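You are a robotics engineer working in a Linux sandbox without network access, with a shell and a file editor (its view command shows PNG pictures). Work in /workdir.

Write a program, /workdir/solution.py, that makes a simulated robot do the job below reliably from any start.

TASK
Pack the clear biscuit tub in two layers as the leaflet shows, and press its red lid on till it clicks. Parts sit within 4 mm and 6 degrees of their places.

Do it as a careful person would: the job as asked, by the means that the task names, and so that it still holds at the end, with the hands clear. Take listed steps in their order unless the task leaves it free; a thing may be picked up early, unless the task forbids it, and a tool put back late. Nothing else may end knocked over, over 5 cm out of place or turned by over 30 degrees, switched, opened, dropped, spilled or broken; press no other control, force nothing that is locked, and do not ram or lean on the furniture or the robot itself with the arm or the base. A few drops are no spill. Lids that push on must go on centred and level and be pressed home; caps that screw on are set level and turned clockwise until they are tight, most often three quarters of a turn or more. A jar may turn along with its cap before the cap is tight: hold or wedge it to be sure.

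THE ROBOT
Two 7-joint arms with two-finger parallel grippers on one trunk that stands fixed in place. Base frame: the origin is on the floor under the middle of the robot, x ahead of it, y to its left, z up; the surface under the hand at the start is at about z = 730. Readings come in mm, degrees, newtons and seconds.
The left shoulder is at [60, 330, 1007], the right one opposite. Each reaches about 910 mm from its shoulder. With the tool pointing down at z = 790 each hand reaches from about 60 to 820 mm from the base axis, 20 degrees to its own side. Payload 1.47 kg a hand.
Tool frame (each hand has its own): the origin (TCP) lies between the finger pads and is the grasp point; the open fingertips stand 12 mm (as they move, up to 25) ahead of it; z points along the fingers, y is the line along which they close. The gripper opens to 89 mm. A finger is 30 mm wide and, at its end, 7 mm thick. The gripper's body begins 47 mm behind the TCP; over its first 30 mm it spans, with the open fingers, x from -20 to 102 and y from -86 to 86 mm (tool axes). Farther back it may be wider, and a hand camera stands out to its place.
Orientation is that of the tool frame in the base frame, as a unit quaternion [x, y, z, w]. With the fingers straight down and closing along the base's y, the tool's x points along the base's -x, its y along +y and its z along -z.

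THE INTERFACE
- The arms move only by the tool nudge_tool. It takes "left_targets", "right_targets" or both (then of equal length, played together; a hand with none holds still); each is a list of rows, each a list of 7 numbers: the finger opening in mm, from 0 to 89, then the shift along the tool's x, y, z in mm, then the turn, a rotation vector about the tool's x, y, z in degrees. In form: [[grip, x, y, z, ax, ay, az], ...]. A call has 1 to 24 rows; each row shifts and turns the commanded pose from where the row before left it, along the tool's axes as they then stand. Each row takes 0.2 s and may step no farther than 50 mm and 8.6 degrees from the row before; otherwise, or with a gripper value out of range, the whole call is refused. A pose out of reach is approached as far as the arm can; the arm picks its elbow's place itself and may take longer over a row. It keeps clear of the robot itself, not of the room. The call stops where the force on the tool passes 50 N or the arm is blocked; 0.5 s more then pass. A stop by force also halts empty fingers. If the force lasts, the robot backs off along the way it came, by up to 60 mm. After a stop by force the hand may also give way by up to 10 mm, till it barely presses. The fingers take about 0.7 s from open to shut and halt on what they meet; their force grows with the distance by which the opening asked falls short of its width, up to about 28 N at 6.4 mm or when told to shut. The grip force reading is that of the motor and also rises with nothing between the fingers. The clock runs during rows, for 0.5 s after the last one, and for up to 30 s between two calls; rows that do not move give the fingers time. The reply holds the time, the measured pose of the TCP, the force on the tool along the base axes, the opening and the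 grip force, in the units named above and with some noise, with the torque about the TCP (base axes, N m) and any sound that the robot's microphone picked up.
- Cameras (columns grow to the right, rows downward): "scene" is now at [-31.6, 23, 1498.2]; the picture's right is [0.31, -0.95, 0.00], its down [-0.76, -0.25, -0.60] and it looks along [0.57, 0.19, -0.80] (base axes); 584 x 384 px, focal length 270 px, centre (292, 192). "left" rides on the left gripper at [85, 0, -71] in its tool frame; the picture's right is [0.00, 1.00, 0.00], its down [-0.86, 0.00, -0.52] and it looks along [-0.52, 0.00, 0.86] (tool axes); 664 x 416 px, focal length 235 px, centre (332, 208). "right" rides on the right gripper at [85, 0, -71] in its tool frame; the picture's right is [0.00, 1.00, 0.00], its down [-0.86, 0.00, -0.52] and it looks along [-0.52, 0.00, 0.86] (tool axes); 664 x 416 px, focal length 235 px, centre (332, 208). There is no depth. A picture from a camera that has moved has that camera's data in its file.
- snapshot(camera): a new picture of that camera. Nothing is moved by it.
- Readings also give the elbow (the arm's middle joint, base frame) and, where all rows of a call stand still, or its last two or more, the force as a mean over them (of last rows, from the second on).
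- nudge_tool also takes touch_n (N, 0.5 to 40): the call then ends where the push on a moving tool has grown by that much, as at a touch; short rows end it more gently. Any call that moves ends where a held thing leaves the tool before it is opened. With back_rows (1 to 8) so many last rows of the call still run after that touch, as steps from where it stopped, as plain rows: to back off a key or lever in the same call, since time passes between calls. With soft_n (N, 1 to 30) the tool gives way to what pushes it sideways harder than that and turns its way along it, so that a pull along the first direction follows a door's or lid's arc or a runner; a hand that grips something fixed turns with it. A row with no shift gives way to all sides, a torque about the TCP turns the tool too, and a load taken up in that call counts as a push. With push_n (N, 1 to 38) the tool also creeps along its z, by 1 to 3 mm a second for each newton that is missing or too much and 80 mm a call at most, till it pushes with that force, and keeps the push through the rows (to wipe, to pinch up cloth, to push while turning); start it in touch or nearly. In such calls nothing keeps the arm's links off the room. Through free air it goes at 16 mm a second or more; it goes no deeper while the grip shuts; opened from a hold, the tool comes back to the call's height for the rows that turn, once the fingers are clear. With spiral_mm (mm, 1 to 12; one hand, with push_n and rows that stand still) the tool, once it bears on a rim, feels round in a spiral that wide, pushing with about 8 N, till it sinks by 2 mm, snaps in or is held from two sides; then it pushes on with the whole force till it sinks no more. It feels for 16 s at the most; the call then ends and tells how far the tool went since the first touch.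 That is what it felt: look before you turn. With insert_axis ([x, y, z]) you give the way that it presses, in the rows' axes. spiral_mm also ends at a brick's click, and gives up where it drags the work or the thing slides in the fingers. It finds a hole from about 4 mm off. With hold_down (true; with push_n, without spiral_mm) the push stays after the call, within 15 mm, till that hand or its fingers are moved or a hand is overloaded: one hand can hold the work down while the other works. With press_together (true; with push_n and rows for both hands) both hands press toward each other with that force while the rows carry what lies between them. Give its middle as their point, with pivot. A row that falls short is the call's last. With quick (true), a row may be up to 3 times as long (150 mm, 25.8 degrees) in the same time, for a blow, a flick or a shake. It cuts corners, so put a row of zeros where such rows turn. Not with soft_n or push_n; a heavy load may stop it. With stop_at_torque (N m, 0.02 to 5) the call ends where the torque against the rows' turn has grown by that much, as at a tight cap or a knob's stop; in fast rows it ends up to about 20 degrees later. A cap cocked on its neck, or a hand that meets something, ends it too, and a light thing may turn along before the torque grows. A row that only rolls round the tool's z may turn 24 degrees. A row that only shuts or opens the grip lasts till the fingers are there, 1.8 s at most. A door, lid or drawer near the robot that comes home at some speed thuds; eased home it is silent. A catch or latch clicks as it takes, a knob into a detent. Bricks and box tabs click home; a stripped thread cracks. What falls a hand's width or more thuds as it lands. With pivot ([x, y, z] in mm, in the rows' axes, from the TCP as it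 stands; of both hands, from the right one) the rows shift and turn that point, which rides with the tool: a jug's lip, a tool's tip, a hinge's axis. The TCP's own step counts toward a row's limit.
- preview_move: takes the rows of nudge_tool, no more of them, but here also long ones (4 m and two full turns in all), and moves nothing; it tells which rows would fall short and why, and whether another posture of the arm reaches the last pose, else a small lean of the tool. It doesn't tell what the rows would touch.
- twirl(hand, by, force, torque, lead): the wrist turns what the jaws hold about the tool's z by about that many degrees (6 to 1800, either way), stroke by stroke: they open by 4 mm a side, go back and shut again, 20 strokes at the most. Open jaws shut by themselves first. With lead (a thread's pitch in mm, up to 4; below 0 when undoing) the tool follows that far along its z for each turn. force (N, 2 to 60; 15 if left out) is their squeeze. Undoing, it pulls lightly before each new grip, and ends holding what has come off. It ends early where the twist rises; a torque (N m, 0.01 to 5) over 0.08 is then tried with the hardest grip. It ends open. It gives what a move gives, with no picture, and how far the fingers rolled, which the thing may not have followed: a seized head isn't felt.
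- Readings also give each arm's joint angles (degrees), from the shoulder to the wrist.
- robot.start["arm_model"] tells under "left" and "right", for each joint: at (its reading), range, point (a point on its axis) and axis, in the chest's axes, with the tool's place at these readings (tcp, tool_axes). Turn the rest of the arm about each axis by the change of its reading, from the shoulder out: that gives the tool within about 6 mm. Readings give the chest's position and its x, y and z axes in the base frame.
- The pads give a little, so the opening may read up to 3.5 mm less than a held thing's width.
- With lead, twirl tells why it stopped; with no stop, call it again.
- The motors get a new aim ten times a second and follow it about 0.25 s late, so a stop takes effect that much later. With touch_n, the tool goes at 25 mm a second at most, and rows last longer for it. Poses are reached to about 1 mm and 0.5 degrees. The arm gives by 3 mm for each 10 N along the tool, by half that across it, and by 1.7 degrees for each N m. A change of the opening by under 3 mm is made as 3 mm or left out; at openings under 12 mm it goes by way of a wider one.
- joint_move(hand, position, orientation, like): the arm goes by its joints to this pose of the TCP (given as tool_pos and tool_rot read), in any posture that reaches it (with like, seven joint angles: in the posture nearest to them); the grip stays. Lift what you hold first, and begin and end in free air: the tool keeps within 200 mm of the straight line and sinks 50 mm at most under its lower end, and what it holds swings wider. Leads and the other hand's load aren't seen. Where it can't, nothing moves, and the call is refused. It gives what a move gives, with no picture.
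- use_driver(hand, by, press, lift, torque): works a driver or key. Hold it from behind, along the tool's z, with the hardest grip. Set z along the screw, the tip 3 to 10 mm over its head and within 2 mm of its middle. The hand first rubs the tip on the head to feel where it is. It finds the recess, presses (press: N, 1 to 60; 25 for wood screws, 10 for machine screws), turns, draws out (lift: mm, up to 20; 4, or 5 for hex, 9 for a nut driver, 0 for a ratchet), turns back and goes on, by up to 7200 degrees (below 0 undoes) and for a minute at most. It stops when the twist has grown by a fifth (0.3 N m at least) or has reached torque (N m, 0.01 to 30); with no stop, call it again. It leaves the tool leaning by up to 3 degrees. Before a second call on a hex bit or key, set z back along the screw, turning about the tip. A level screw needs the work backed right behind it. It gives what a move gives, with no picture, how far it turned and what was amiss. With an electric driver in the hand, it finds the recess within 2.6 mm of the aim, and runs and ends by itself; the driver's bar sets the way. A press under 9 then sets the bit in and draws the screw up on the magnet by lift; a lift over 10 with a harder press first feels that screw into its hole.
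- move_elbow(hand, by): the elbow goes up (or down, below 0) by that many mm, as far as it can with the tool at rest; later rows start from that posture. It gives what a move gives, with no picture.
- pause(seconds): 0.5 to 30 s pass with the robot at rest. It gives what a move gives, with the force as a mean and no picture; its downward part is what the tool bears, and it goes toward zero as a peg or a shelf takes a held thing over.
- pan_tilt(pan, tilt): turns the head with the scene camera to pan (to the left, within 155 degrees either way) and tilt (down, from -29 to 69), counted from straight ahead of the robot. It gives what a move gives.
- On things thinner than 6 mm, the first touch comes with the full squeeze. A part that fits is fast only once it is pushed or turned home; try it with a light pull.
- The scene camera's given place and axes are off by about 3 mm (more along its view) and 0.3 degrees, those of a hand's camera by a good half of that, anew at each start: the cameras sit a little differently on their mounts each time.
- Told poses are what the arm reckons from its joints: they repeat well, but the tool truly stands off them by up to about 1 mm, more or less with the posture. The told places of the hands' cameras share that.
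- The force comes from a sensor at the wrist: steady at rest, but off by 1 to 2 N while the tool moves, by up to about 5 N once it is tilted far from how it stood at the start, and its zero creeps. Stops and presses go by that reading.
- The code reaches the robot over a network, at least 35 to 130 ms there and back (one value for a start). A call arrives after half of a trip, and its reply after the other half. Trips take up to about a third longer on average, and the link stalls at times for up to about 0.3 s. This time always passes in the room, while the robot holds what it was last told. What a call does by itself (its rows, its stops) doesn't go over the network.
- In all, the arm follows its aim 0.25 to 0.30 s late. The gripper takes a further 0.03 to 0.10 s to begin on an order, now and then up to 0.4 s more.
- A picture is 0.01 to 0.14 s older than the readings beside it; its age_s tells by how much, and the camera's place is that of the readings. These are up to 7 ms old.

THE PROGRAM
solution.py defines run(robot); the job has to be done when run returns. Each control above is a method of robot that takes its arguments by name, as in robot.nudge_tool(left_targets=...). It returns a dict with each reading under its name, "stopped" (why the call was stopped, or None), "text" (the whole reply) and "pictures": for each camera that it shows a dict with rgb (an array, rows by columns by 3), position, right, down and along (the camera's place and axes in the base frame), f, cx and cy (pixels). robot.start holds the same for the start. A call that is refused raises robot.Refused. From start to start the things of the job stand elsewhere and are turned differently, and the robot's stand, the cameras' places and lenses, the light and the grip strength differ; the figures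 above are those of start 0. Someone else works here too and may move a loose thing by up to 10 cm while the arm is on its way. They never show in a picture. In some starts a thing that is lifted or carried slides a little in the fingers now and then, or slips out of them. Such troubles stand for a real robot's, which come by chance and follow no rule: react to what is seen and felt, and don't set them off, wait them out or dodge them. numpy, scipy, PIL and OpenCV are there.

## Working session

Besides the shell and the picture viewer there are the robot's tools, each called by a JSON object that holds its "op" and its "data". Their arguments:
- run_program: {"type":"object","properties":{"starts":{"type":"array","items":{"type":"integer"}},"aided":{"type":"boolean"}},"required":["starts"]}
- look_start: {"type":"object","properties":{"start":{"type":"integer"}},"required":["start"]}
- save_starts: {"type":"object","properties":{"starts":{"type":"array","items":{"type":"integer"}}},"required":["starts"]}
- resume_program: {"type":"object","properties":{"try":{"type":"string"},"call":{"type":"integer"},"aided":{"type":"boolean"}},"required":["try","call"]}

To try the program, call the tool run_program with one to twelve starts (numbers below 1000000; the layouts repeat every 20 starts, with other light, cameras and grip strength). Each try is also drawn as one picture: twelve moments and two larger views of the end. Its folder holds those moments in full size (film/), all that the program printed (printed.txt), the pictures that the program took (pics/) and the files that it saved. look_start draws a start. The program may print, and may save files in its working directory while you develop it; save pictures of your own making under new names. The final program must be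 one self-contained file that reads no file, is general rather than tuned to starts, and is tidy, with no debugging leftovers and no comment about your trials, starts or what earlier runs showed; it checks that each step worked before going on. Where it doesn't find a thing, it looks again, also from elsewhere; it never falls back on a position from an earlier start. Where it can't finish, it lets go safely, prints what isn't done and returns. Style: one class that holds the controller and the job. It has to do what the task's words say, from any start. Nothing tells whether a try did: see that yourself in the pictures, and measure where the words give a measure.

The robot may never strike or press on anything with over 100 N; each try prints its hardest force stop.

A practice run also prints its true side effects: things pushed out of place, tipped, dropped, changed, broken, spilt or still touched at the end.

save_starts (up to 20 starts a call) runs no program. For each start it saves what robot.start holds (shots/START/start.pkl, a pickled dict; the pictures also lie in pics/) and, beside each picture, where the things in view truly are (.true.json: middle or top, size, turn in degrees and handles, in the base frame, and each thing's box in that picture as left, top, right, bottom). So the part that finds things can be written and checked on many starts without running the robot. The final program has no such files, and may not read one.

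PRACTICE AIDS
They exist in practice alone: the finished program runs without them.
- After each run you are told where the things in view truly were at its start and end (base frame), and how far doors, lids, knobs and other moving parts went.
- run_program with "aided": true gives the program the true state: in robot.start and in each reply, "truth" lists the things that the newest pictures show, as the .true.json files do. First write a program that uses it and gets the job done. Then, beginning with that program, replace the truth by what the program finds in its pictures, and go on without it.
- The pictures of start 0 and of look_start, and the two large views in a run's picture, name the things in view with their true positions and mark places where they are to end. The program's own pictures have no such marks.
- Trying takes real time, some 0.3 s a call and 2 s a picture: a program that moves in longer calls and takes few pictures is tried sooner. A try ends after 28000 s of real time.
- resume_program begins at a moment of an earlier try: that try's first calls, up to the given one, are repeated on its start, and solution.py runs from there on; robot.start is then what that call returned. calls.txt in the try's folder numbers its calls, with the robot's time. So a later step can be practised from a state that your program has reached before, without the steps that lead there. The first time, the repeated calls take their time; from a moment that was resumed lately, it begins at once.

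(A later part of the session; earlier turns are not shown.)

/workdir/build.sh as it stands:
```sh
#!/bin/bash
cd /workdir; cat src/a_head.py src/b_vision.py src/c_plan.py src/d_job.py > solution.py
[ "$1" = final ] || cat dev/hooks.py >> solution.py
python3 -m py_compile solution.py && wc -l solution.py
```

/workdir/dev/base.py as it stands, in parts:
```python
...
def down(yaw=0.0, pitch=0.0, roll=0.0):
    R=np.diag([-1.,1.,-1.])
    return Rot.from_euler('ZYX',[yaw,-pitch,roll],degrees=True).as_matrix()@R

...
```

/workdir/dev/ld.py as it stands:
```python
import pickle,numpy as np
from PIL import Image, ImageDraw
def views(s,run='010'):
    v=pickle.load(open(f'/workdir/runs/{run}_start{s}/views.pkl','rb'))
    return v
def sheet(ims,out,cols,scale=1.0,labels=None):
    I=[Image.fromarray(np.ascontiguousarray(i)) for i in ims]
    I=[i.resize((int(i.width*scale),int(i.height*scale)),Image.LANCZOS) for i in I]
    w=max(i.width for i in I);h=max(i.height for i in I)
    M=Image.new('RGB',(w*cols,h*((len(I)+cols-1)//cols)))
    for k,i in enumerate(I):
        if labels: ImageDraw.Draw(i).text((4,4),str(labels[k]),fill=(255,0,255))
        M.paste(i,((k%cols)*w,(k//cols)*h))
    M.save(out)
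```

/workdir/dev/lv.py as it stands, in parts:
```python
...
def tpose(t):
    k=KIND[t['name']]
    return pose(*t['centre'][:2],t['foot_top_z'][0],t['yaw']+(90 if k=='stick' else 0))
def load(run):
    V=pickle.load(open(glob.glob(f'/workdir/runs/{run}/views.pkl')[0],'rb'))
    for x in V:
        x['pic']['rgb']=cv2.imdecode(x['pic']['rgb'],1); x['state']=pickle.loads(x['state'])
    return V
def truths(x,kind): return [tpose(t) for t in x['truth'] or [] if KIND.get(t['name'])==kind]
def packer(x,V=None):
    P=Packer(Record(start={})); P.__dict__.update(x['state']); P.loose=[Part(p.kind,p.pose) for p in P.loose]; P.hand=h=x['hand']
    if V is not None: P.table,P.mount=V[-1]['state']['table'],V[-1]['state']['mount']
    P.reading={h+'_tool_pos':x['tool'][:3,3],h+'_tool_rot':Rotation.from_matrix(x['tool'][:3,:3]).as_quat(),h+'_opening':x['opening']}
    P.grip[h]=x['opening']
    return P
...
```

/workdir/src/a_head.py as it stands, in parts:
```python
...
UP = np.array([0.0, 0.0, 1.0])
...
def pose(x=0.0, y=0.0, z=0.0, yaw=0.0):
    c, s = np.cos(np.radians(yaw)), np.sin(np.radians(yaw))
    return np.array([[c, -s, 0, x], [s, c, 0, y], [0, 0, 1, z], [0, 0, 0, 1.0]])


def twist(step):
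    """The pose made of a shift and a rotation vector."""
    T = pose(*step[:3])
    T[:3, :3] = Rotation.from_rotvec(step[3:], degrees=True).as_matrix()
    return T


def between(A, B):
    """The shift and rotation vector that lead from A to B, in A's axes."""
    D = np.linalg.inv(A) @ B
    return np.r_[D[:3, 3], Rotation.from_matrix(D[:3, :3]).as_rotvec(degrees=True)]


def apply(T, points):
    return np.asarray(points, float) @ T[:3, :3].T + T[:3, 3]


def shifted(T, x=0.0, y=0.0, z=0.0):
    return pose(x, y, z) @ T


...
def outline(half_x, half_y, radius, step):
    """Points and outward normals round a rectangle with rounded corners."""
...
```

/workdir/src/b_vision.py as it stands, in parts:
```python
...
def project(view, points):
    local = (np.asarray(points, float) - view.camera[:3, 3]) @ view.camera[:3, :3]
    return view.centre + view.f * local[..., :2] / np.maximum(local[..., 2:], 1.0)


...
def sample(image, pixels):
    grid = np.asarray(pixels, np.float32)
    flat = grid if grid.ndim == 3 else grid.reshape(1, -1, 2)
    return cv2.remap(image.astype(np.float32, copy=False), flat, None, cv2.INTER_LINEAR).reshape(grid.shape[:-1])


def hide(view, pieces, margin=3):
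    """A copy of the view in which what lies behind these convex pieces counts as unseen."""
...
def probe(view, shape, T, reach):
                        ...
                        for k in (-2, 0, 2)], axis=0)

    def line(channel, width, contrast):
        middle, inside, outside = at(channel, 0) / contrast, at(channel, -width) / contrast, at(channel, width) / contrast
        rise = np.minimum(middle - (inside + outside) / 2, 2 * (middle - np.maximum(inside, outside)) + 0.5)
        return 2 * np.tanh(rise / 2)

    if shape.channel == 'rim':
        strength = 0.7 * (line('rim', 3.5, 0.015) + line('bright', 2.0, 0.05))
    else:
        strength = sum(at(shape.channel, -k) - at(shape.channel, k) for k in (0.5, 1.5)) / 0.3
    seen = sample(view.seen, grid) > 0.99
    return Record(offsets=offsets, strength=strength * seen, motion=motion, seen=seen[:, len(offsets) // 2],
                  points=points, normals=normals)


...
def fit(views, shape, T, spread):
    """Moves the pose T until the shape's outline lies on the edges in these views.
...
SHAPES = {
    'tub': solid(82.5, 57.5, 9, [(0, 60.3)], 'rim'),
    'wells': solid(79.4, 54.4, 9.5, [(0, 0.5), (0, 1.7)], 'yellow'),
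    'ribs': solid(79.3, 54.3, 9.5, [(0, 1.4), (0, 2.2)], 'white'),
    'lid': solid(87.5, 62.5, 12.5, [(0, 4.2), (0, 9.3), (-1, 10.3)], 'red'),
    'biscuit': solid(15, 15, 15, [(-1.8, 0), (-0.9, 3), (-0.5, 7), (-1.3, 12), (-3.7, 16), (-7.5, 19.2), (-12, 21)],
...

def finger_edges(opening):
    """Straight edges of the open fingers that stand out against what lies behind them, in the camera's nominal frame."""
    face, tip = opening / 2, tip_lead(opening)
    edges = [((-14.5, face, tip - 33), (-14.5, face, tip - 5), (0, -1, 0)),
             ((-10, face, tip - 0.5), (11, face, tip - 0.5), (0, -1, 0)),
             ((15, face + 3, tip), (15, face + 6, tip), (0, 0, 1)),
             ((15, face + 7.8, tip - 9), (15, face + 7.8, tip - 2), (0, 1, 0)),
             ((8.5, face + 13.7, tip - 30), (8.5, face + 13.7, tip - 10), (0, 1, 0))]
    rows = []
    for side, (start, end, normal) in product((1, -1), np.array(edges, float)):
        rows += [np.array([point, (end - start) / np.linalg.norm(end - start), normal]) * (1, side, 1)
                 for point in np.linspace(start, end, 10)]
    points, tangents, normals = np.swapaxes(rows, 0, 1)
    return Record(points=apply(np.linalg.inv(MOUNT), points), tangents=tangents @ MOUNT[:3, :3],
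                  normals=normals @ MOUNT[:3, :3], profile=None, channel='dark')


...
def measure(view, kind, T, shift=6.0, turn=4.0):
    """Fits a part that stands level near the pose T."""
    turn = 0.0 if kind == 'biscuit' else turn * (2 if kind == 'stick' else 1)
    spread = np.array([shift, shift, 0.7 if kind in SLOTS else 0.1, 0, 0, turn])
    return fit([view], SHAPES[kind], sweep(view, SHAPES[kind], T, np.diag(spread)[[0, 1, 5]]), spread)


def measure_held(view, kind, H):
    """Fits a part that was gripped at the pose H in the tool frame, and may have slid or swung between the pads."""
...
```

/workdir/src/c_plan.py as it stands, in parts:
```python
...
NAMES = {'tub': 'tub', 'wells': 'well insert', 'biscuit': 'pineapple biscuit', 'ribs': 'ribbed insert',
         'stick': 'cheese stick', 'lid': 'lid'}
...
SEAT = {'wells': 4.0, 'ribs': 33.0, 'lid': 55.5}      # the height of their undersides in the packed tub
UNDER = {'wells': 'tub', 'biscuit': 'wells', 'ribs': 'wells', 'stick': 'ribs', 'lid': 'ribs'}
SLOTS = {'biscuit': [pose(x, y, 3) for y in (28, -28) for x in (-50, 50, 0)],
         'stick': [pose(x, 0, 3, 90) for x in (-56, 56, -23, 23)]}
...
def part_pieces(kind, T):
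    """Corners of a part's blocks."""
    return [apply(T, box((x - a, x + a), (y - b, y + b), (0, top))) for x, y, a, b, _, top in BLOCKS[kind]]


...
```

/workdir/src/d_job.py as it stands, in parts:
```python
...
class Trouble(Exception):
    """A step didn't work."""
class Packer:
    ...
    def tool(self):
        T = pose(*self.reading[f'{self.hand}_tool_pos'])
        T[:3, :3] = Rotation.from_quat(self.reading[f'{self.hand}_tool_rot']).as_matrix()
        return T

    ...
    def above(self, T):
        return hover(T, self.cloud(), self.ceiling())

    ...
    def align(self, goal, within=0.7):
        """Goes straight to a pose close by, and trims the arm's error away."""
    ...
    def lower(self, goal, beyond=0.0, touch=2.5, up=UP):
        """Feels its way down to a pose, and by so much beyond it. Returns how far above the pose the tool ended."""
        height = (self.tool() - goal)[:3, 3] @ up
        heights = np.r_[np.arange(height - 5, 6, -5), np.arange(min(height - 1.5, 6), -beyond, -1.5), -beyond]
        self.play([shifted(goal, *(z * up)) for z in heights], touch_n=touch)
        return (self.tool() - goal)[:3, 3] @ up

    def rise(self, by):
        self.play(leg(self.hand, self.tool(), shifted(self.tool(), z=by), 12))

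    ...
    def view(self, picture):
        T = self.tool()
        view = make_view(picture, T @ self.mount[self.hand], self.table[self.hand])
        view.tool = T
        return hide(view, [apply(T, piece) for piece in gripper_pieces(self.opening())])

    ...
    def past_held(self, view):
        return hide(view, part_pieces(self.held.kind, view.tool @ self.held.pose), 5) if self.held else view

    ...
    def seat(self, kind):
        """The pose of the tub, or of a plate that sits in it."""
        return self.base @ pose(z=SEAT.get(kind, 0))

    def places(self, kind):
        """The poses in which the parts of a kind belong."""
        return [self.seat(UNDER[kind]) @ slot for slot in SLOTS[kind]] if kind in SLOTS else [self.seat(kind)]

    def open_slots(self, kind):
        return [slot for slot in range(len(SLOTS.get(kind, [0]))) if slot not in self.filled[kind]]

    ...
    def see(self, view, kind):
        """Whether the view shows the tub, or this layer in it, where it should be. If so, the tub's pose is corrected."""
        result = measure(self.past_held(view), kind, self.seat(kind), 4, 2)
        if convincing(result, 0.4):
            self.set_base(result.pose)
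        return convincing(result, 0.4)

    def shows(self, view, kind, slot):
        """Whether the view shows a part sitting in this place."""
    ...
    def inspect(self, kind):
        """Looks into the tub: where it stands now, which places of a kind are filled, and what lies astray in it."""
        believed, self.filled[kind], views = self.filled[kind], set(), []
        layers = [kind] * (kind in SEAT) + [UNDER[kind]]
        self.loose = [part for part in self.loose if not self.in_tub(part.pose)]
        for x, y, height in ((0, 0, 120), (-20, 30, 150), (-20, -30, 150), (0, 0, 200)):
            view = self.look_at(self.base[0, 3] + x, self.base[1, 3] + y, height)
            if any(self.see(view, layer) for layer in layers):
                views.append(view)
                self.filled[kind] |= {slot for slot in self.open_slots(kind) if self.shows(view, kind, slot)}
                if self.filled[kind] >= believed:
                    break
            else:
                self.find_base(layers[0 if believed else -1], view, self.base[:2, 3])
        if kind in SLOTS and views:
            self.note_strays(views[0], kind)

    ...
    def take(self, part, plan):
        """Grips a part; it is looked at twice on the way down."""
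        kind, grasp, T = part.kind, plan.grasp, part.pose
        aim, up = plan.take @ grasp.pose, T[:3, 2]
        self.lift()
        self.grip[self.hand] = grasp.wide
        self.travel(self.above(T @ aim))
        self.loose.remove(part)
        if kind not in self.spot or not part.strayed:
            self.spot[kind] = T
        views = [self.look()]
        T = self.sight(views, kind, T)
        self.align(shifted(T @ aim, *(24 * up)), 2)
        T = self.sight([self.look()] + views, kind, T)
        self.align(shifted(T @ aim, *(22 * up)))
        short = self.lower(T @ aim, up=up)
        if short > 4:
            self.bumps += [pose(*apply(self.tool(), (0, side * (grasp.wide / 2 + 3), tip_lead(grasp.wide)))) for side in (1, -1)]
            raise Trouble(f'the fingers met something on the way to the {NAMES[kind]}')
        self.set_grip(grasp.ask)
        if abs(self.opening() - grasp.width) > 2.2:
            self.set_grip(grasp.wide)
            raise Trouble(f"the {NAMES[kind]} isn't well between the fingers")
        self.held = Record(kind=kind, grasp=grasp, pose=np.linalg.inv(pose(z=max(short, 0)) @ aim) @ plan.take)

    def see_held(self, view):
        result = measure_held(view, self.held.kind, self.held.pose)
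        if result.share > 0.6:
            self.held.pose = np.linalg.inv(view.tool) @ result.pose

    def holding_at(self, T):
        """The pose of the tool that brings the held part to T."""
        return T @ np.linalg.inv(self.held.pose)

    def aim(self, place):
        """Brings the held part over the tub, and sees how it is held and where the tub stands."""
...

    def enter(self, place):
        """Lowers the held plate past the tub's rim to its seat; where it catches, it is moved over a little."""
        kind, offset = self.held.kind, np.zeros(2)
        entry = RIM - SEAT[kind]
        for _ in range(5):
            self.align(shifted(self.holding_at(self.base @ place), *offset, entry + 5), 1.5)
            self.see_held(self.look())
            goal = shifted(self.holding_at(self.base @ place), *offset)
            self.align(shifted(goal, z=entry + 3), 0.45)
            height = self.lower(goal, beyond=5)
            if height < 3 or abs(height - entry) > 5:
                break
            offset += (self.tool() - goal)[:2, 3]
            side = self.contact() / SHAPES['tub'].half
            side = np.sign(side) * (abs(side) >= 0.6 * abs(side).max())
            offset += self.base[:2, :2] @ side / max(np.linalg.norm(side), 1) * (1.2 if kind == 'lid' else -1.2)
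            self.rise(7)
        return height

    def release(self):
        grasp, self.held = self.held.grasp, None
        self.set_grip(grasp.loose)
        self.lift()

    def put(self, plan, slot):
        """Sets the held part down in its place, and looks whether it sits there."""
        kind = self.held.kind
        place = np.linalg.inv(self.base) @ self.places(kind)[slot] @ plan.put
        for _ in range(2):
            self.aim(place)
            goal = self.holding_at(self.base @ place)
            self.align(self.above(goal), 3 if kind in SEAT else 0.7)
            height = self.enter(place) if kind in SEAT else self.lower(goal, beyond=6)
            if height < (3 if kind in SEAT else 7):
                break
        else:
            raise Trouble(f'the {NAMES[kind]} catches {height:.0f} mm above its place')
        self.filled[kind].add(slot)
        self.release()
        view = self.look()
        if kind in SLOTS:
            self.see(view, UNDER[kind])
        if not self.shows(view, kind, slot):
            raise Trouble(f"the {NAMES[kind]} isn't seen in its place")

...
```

View /tmp/m.png

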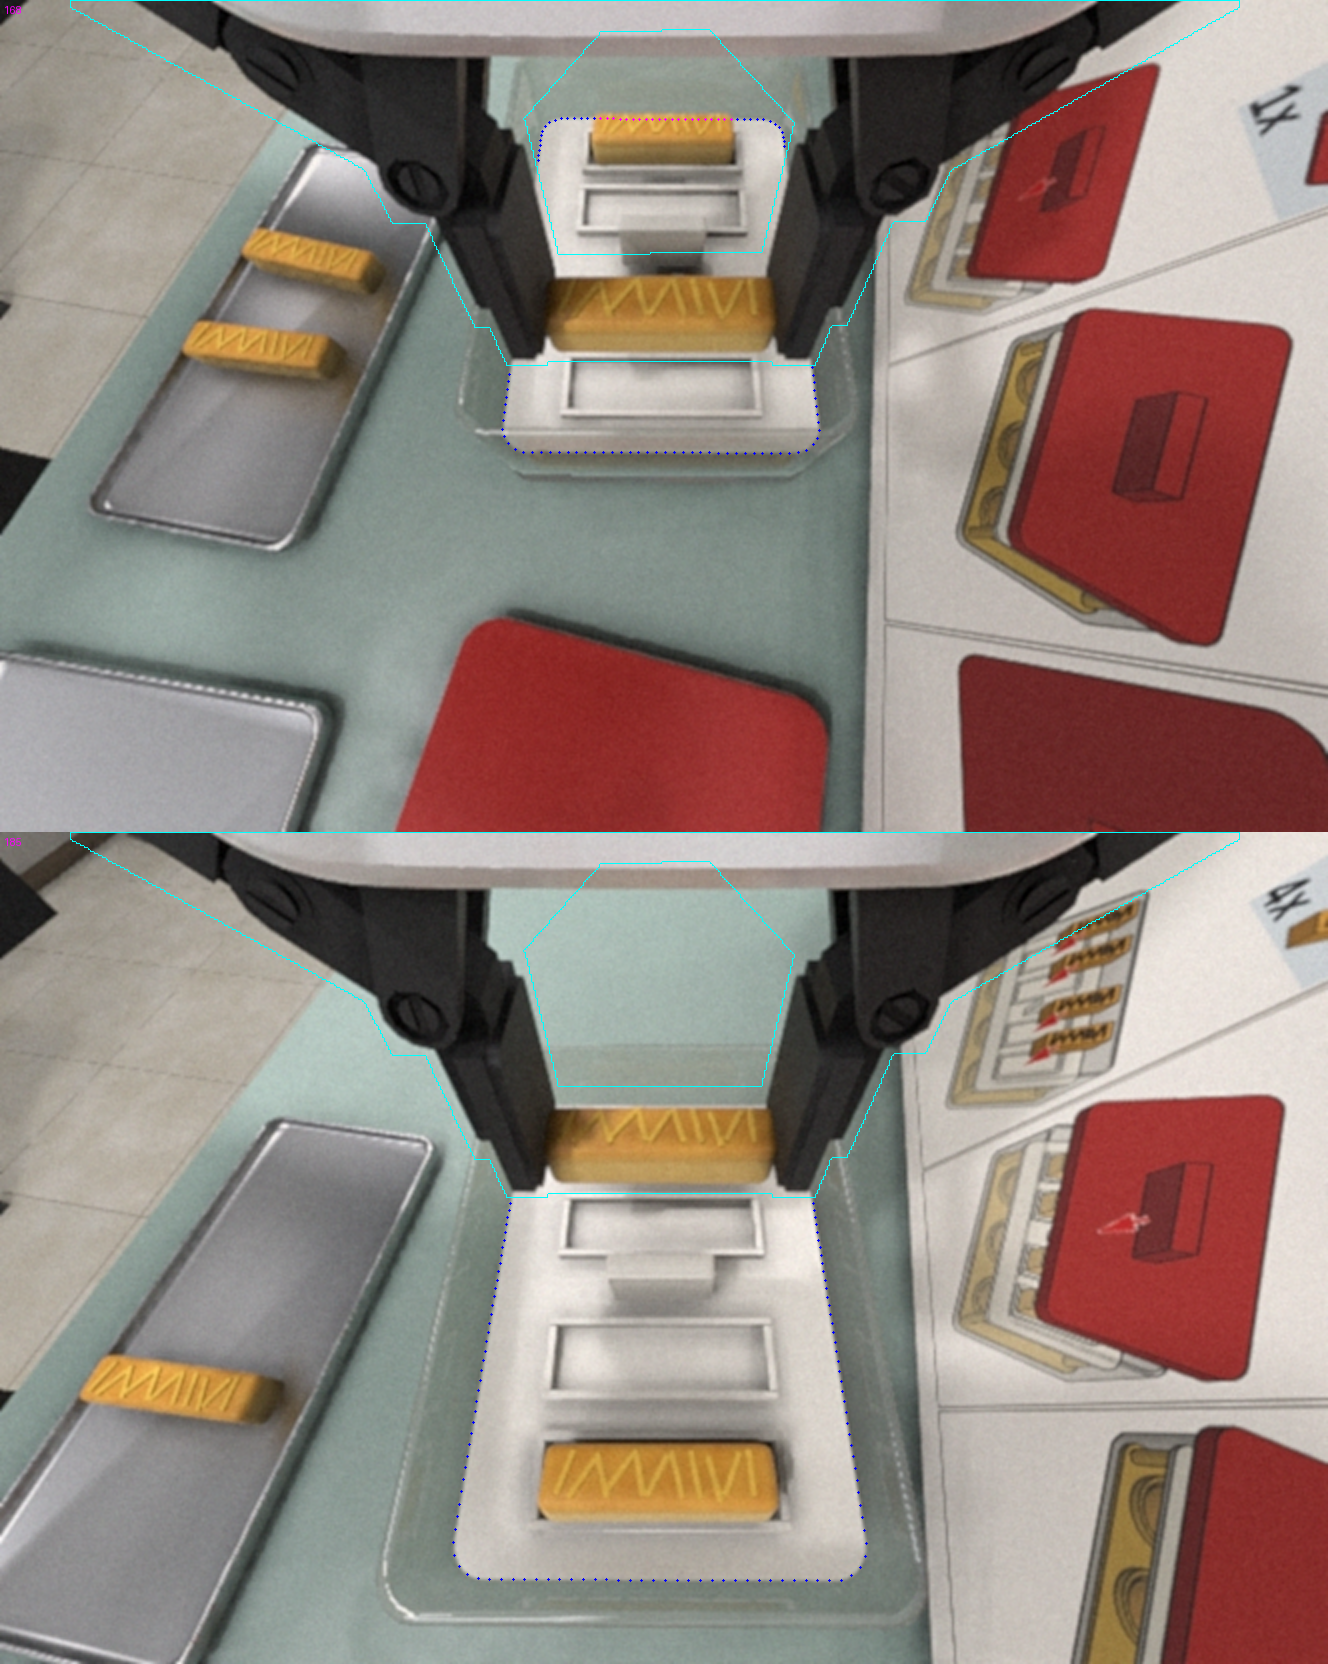

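```bash
cd /workdir && cat > dev/t_fr.py <<'E'
exec(open('/workdir/dev/lv.py').read().split("if __name__")[0])
ims=[];lab=[]
for run,n in (('022_start12',0),('022_start11',0),('022_start14',0),('022_start15',0)):
    V=load(run)
    X=[x for x in V if x['where'][:3]==['snap','look','put'] and x['state']['filled']['ribs'] and not x['state']['filled']['stick']]
    x=X[0]; P=packer(x); v=P.view(x['pic']); r=measure(v,'ribs',P.seat('ribs'),4,2)
    xs,ys=np.arange(-85,85,0.125),np.arange(-42,42,0.125)
    G=np.stack(np.meshgrid(xs,ys,7.0),-1)[:,:,0]
    px=project(v,apply(r.pose,G)).astype(np.float32)
    im=cv2.remap(x['pic']['rgb'],px,None,cv2.INTER_CUBIC)
    im=np.clip((im.astype(float)-np.percentile(im,10))/(np.percentile(im,99.5)-np.percentile(im,10))*255,0,255).astype(np.uint8)
    for s in (-56,-23,23,56):
        for d in (-11,11): cv2.line(im,(int((s+d+85)*8),0),(int((s+d+85)*8),60),(255,0,0),1)
    for d in (-32.5,32.5): cv2.line(im,(0,int((d+42)*8)),(120,int((d+42)*8)),(255,0,0),1)
    print(run,apply(np.linalg.inv(r.pose),v.camera[:3,3]),r.share)
    ims.append(im[:340]);lab.append(run)
sheet(ims,'/tmp/m.png',1,1,lab)
E
python3 dev/t_fr.py
```

```text
022_start12 [  1.46 -86.63 137.77] 0.9709756611198779
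022_start11 [ -1.11 -99.51 123.93] 0.9803921568627451
022_start14 [  0.07 -83.27 137.42] 0.9866666666666667
022_start15 [ -0.52 -85.56 135.03] 0.9889894194950332
```

View /tmp/m.png

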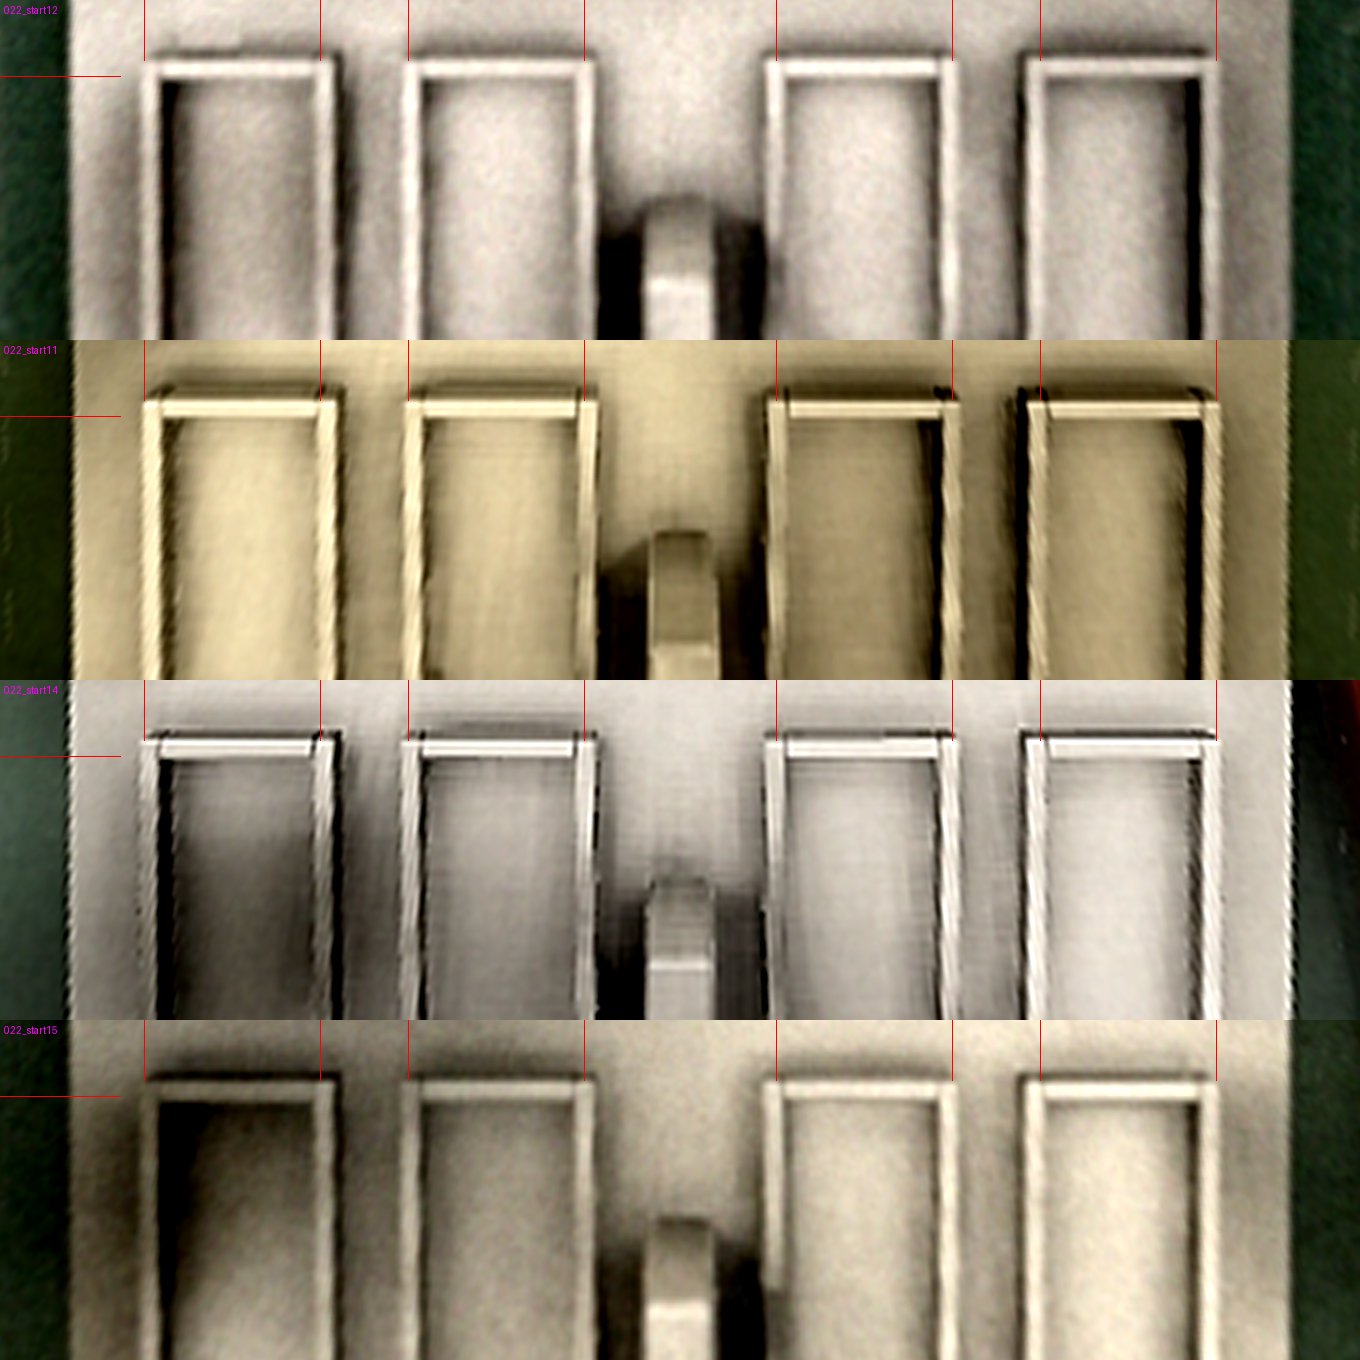

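```bash
cd /workdir && cat > dev/t_fr2.py <<'E'
exec(open('/workdir/dev/lv.py').read().split("if __name__")[0])
from scipy.optimize import least_squares
def ribs(p):
    x1,x2,w,l,z=p; P=[];N=[]
    for c in (-x1,-x2,x2,x1):
        for s in (-1,1):
            for y in np.arange(-28,29,4): P.append((c+s*w,y,z)); N.append((s,0,0))
            for x in (-6,-2,2,6): P.append((c+x,s*l,z)); N.append((0,s,0))
    return np.array(P,float),np.array(N,float)
p0=np.array([55.3,22.7,10.9,33.3,7.0])
for run in sorted(glob.glob('/workdir/runs/022_*')):
    run=run.split('/')[-1]; V=load(run); obs=[]
    X=[x for x in V if x['state']['filled']['ribs'] and x['where'][2] in('put','aim') and not (x['state']['held'] and x['state']['held'].kind=='lid') and not x['state']['filled']['lid']]
    R0=None
    for x in X:
        P=packer(x); v=P.past_held(P.view(x['pic'])); r=measure(v,'ribs',P.seat('ribs'),4,2)
        if R0 is None: R0=r.pose
        v=hide(v,[part_pieces('ribs',r.pose)[1]]+[part_pieces('stick',P.places('stick')[s])[0] for s in P.filled['stick']],4)
        pts,nor=ribs(p0); px=project(v,apply(r.pose,pts)); al=project(v,apply(r.pose,pts+0.1*np.cross(UP,nor)))-px; al/=np.linalg.norm(al,axis=1,keepdims=True); ac=al[:,::-1]*(1,-1)
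        off=np.arange(-2.5,2.6,0.125); g=px[:,None]+off[:,None]*ac[:,None]
        at=lambda s:np.mean([sample(v.channels['bright'],g+s*ac[:,None]+k*al[:,None]) for k in(-2,0,2)],0)
        st=at(0)-np.maximum(at(-2.2),at(2.2)); k=st.argmax(1); ok=(sample(v.seen,px)>0.99)&(st.max(1)>0.03)&(k>0)&(k<len(off)-1)
        obs.append((v,ok,px+off[k][:,None]*ac,ac))
    def res(q):
        T=R0@pose(q[5],q[6],0,q[7]); pts,_=ribs(q[:5])
        return np.concatenate([np.sum((project(v,apply(T,pts))-px)*ac,1)[ok] for v,ok,px,ac in obs])
    s=least_squares(res,np.r_[p0,0,0,0],loss='cauchy',f_scale=0.5)
    print(run,len(obs),len(s.fun),s.x,'rms',np.median(abs(s.fun)).round(2),[round(float(np.median(np.sum((project(v,apply(R0@pose(s.x[5],s.x[6],0,s.x[7]),ribs(s.x[:5])[0]))-px)*ac,1)[ok])),1) for v,ok,px,ac in obs if ok.any()][:3])
E
python3 dev/t_fr2.py; python3 - <<'E'
import json,glob
f=glob.glob('/workdir/start0/pics/*.json'); print(f)
import os
print(os.listdir('/workdir/shots/0'))
E
```

```text
022_start11 9 564 [56.21 23.1  11.11 33.31  5.44  0.1   0.38  0.22] rms 0.3 [-0.0, 0.2, 0.1]
022_start12 9 561 [56.08 23.1  11.03 33.34  5.72 -0.19  0.38 -0.14] rms 0.22 [0.0, 0.1, 0.1]
022_start14 9 580 [55.97 22.9  11.02 33.22  5.91 -0.48  0.19 -0.03] rms 0.39 [-0.1, -0.1, -0.1]
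022_start15 9 510 [56.08 23.09 11.05 33.36  6.18 -0.25  0.65 -0.01] rms 0.26 [0.0, -0.0, -0.1]
022_start16 9 569 [56.06 23.11 11.02 33.32  5.56  0.07  0.56  0.05] rms 0.29 [0.1, -0.1, 0.1]
022_start17 9 540 [55.96 22.97 10.99 33.27  6.44  0.05  0.2  -0.  ] rms 0.18 [0.0, 0.1, -0.1]
['/workdir/start0/pics/000_left.json', '/workdir/start0/pics/000_scene.json', '/workdir/start0/pics/000_right.json']
['start.pkl', 'pics']
```

```bash
cd /workdir && python3 - <<'E'
import re
s=open('src/b_vision.py').read()
s=s.replace("""        strength = 0.7 * (line('rim', 3.5, 0.015) + line('bright', 2.0, 0.05))
""","""        strength = 0.7 * (line('rim', 3.5, 0.015) + line('bright', 2.0, 0.05))
    elif shape.channel == 'ridge':
        strength = (at('bright', 0) - np.maximum(at('bright', -2.2), at('bright', 2.2))) / 0.06
""")
s=s.replace("""def finger_edges(opening):""","""def frame_tops():
    \"\"\"The middle lines of the ribs that frame the sticks' places on the ribbed insert.\"\"\"
    points, normals = outline(11, 33.3, 0, 4.0)
    straight = abs(normals).max(axis=1) == 1
    return Record(points=np.concatenate([points[straight] + (x, 0, 5.9) for x in (-56, -23, 23, 56)]),
                  normals=np.tile(normals[straight], (4, 1)), profile=None, channel='ridge')


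FRAMES = frame_tops()


def finger_edges(opening):""")
open('src/b_vision.py','w').write(s)
E
cat > dev/t_fr3.py <<'E'
exec(open('/workdir/dev/lv.py').read().split("if __name__")[0])
for run in sorted(glob.glob('/workdir/runs/022_*')):
    run=run.split('/')[-1]; V=load(run)
    X=[x for x in V if x['state']['filled']['ribs'] and x['where'][2] in('put','aim') and not (x['state']['held'] and x['state']['held'].kind=='lid') and not x['state']['filled']['lid']]
    A=[];B=[];S=[]
    for x in X:
        P=packer(x); v=P.past_held(P.view(x['pic'])); r=measure(v,'ribs',P.seat('ribs'),4,2); Tr=truths(x,'ribs')[0]
        v=hide(v,[part_pieces('ribs',r.pose)[1]]+[part_pieces('stick',P.places('stick')[s])[0] for s in P.filled['stick']],4)
        f=fit([v],FRAMES,r.pose,(2,2,0,0,0,1))
        A.append((r.pose-Tr)[1,3]);B.append((f.pose-Tr)[1,3]); S.append((f.share,f.visible,f.doubt[0]))
    print(run,'outline',np.array(A),'\n            frames ',np.array(B),'\n   share',np.array(S)[:,0],'dbt',np.array(S)[:,2])
E
python3 dev/t_fr3.py
```

```text
022_start11 outline [-0.13 -0.46 -0.77 -1.45 -1.26 -0.28 -0.51 -0.95 -0.86] 
            frames  [-0.33 -0.21 -0.34 -0.88 -0.92 -0.26 -0.48 -0.96 -0.86] 
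   share [0.94 0.74 0.69 0.98 0.96 0.97 0.93 0.95 1.  ] dbt [0.07 0.09 0.09 0.17 0.15 0.09 0.11 0.16 2.  ]
022_start12 outline [-0.86 -0.77 -1.15 -1.49 -1.64 -0.72 -0.54 -1.42 -1.34] 
            frames  [-0.83 -0.48 -0.72 -0.75 -1.08 -0.9  -0.56 -1.45 -1.34] 
   share [0.94 0.9  0.84 0.96 0.87 0.82 0.78 0.87 0.  ] dbt [0.07 0.07 0.07 0.15 0.15 0.1  0.11 0.24 2.  ]
022_start14 outline [ 0.46  0.96  0.99  0.71 -0.39  0.    0.14 -0.24 -0.39] 
            frames  [ 0.51  1.07  0.96  0.78 -0.25  0.12  0.31 -0.01 -0.39] 
   share [0.98 0.72 0.53 0.98 0.97 0.85 0.7  0.97 0.  ] dbt [0.08 0.1  0.11 0.14 0.14 0.09 0.12 0.15 2.  ]
022_start15 outline [-0.05  0.35  0.07 -0.64 -0.34  0.25  0.22  0.17 -0.22] 
            frames  [ 0.11  0.59  0.19  0.09  0.46  0.25  0.22  0.55 -0.07] 
   share [0.97 0.87 0.63 0.91 0.68 0.75 0.72 0.99 0.58] dbt [0.07 0.07 0.1  0.14 0.23 0.11 0.1  0.16 0.69]
022_start16 outline [ 0.03 -0.34 -0.52 -0.76 -1.29 -0.25 -0.28 -0.42 -0.83] 
            frames  [-0.11 -0.08 -0.08 -0.25 -0.86 -0.24 -0.22 -0.66 -0.84] 
   share [0.99 0.68 0.53 0.98 0.91 0.83 0.7  0.97 0.5 ] dbt [0.07 0.09 0.11 0.14 0.26 0.11 0.11 0.2  2.  ]
022_start17 outline [-0.01 -0.15 -0.08 -0.5  -0.59  0.35  0.14 -0.19 -0.26] 
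            frames  [-0.01  0.07  0.04  0.3   0.32  0.46  0.12  0.2  -0.26] 
   share [0.94 0.89 0.8  0.9  0.67 0.72 0.77 0.82 0.  ] dbt [0.08 0.06 0.07 0.15 0.21 0.1  0.1  0.18 2.  ]
```

```bash
cd /workdir && python3 - <<'E'
s=open('src/b_vision.py').read()
s=s.replace("""    elif shape.channel == 'ridge':
        strength = (at('bright', 0) - np.maximum(at('bright', -2.2), at('bright', 2.2))) / 0.06
""","")
a=s.index('def frame_tops'); b=s.index('def finger_edges')
s=s[:a]+s[b:]
open('src/b_vision.py','w').write(s)
E
cat > dev/t_roll.py <<'E'
exec(open('/workdir/dev/lv.py').read().split("if __name__")[0])
for run in sorted(glob.glob('/workdir/runs/022_*')):
    run=run.split('/')[-1]; V=load(run)
    X=[x for x in V if x['state']['filled']['ribs'] and 'inspect' in x['where']][-1:]
    for x in X:
        P=packer(x); v=P.view(x['pic']); P.see(v,'ribs')
        for pl in P.places('stick'):
            t=min([t for t in x['truth'] if t['name']=='cheese stick'],key=lambda t:np.linalg.norm((tpose(t)-pl)[:3,3]))
            r=measure(v,'stick',pl,4,3)
            f=fit([v],SHAPES['stick'],r.pose,(2,2,2,12,0,3))
            H=[fit([v],SHAPES['stick'],r.pose@twist((0,s*1.9,2.0*abs(s),s*13,0,0)),(2,2,0.5,0,0,3)) for s in(-1,1)]
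            print(run[4:],'tilt',t['tilt'],'level sh %.2f'%r.share,'free',between(pl,f.pose),'sh %.2f'%f.share,'hyp %.2f %.2f'%(H[0].share,H[1].share))
E
python3 dev/t_roll.py
```

```text
start11 tilt 0 level sh 0.93 free [ 0.51 -1.13 -0.3  -4.26 -0.01  0.26] sh 0.93 hyp 0.85 0.57
start11 tilt 0 level sh 0.88 free [ 0.58 -1.42 -0.65  2.82 -0.01 -0.48] sh 0.86 hyp 0.54 0.58
start11 tilt 0 level sh 0.66 free [ 0.69  0.93 -0.64  9.06 -0.    0.27] sh 0.96 hyp 0.55 0.89
start11 tilt 0 level sh 1.00 free [ 1.26 -1.75 -0.77 -2.43 -0.   -0.01] sh 1.00 hyp 0.93 0.54
start12 tilt 0 level sh 1.00 free [ 1.74  0.66 -1.15  1.54  0.    0.28] sh 1.00 hyp 0.56 0.61
start12 tilt 15 level sh 0.61 free [  1.96  -5.89   0.42 -27.83  -0.04   0.24] sh 0.96 hyp 0.71 0.55
start12 tilt 0 level sh 1.00 free [ 1.7  -1.28 -1.14 -5.69 -0.02  0.53] sh 1.00 hyp 0.50 0.83
start12 tilt 15 level sh 0.60 free [  1.81  -2.25   0.01 -11.02  -0.27   0.5 ] sh 0.99 hyp 1.00 0.44
start14 tilt 0 level sh 0.79 free [ 1.26 -0.05 -0.2   1.18 -0.01 -0.37] sh 0.97 hyp 0.60 0.93
start14 tilt 0 level sh 0.94 free [ 0.97  0.25  0.59  2.12 -0.   -0.01] sh 0.94 hyp 0.60 0.92
start14 tilt 0 level sh 1.00 free [-0.01 -0.3   1.25  1.18 -0.   -0.27] sh 1.00 hyp 0.54 0.73
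start14 tilt 15 level sh 0.56 free [  0.87  -1.3    1.76 -10.28  -0.13  -0.41] sh 0.99 hyp 1.00 0.44
start15 tilt 0 level sh 0.88 free [ 0.51 -0.45 -0.44  5.04 -0.    0.19] sh 0.91 hyp 0.57 0.57
start15 tilt 15 level sh 0.56 free [  1.28  -5.04   1.09 -27.6   -0.12   0.11] sh 0.94 hyp 0.63 0.55
start15 tilt 0 level sh 0.99 free [ 0.85  0.69 -0.17  1.88 -0.    0.07] sh 0.99 hyp 0.56 0.92
start15 tilt 0 level sh 0.67 free [ 0.84 -1.44 -0.25 -8.53 -0.01  0.08] sh 0.96 hyp 0.90 0.57
start16 tilt 0 level sh 0.88 free [ 0.15 -0.97  0.12 -0.7   0.   -0.48] sh 0.87 hyp 0.67 0.61
start16 tilt 0 level sh 0.99 free [ 0.41 -1.26 -0.13 -0.13 -0.    0.05] sh 0.99 hyp 0.60 0.60
start16 tilt 0 level sh 0.66 free [ 0.93  1.13 -0.03  9.45  0.01  0.32] sh 0.97 hyp 0.58 0.91
start16 tilt 0 level sh 1.00 free [ 0.73 -1.48 -0.15 -0.25  0.   -0.04] sh 1.00 hyp 0.96 0.56
start17 tilt 0 level sh 0.70 free [ 1.3   0.7  -0.59  6.8  -0.03 -0.36] sh 0.98 hyp 0.57 0.88
start17 tilt 15 level sh 0.60 free [  1.2   -3.69   0.69 -16.83   0.02   0.17] sh 0.73 hyp 0.61 0.56
start17 tilt 0 level sh 1.00 free [ 0.86 -1.56 -0.08 -1.15 -0.    0.04] sh 1.00 hyp 0.57 0.55
start17 tilt 0 level sh 0.77 free [ 1.98 -2.58 -1.96 -4.81  0.19  1.76] sh 0.82 hyp 0.58 0.59
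```

```bash
cd /workdir && python3 - <<'E'
s=open('src/d_job.py').read()
def rep(a,b):
    global s
    assert s.count(a)==1,a
    s=s.replace(a,b)
rep("""        short = self.lower(T @ aim, up=up)
        if short > 4:
""","""        if self.lower(T @ aim, up=up) > 4:
""")
rep("""        self.held = Record(kind=kind, grasp=grasp, pose=np.linalg.inv(pose(z=max(short, 0)) @ aim) @ plan.take)
""","""        # The pads centre and square the part; in their own plane it stays as far off as the arm was.
        error = between(T @ aim, self.tool()) * (1, 0, 1, 0, 1, 0)
        self.held = Record(kind=kind, grasp=grasp, pose=np.linalg.inv(grasp.pose @ twist(error)))
""")
rep("""        result = measure_held(view, self.held.kind, self.held.pose)
        if result.share > 0.6:
            self.held.pose = np.linalg.inv(view.tool) @ result.pose
""","""        \"\"\"Corrects the held part's pose. Of a biscuit or stick the camera can only tell a clear slide.\"\"\"
        result = measure_held(view, self.held.kind, self.held.pose)
        seen = np.linalg.inv(view.tool) @ result.pose
        if result.share > 0.6 and (self.held.kind in SEAT or np.linalg.norm((seen - self.held.pose)[:3, 3]) > 2.5):
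            self.held.pose = seen
""")
rep("""    def enter(self, place):
        \"\"\"Lowers the held plate past the tub's rim to its seat; where it catches, it is moved over a little.\"\"\"
""","""    def seat_plate(self, place):
        \"\"\"Lowers the held plate past the tub's rim; where it catches, it is moved over. Tells whether it got down.\"\"\"
""")
rep("""            self.rise(7)
        return height
""","""            self.rise(7)
        return height < 3

    def seat_biscuit(self, place):
        \"\"\"Lowers the held biscuit till it, or a fingertip, touches down. Tells whether that is in its well.\"\"\"
        return self.lower(self.holding_at(self.base @ place), beyond=6) < 7

    def seat_stick(self, place):
        \"\"\"Lowers the held stick, and feels to either side if it stops on a rib. Tells whether it got into its frame.\"\"\"
        goal = self.holding_at(self.base @ place)

        def feel(offset):
            at = shifted(goal, *(offset * self.base[:3, 0]))
            self.align(shifted(at, z=10), 0.45)
            return self.lower(at, beyond=6)

        if self.lower(shifted(goal, z=10)) > 2:
            return False
        heights = {}
        for offset in (0, 1.8, -1.8, 3.6, -3.6):
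            heights[offset] = feel(offset)
            if heights[offset] < 1.6:
                return True
        # It may hang lower in the fingers than is known; then the frame is where it sinks farther than on the ribs.
        lowest = min(heights.values())
        inside = [offset for offset, height in heights.items() if height < lowest + 1.2]
        return max(heights.values()) > lowest + 2.2 and feel(np.mean(inside)) < lowest + 1.2
""")
rep("""        for _ in range(2):
            self.aim(place)
            goal = self.holding_at(self.base @ place)
            self.align(self.above(goal), 3 if kind in SEAT else 0.7)
            height = self.enter(place) if kind in SEAT else self.lower(goal, beyond=6)
            if height < (3 if kind in SEAT else 7):
                break
        else:
            raise Trouble(f'the {NAMES[kind]} catches {height:.0f} mm above its place')
""","""        seat = {'biscuit': self.seat_biscuit, 'stick': self.seat_stick}.get(kind, self.seat_plate)
        for _ in range(2):
            self.aim(place)
            self.align(self.above(self.holding_at(self.base @ place)), 0.7 if kind == 'biscuit' else 2)
            if seat(place):
                break
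        else:
            raise Trouble(f'the {NAMES[kind]} catches above its place')
""")
rep("""                self.filled[kind] |= {slot for slot in self.open_slots(kind) if self.shows(view, kind, slot)}
""","""                self.filled[kind] |= {slot for slot in expected if self.shows(view, kind, slot)}
""")
rep("""        layers = [kind] * (kind in SEAT) + [UNDER[kind]]
""","""        layers = [kind] * (kind in SEAT) + [UNDER[kind]]
        # A biscuit or stick that has merely fallen into a place may ride on its edge, so it is set in again.
        expected = believed if kind in SLOTS else {0}
""")
open('src/d_job.py','w').write(s)
E
./build.sh
```

```text
1312 solution.py
```

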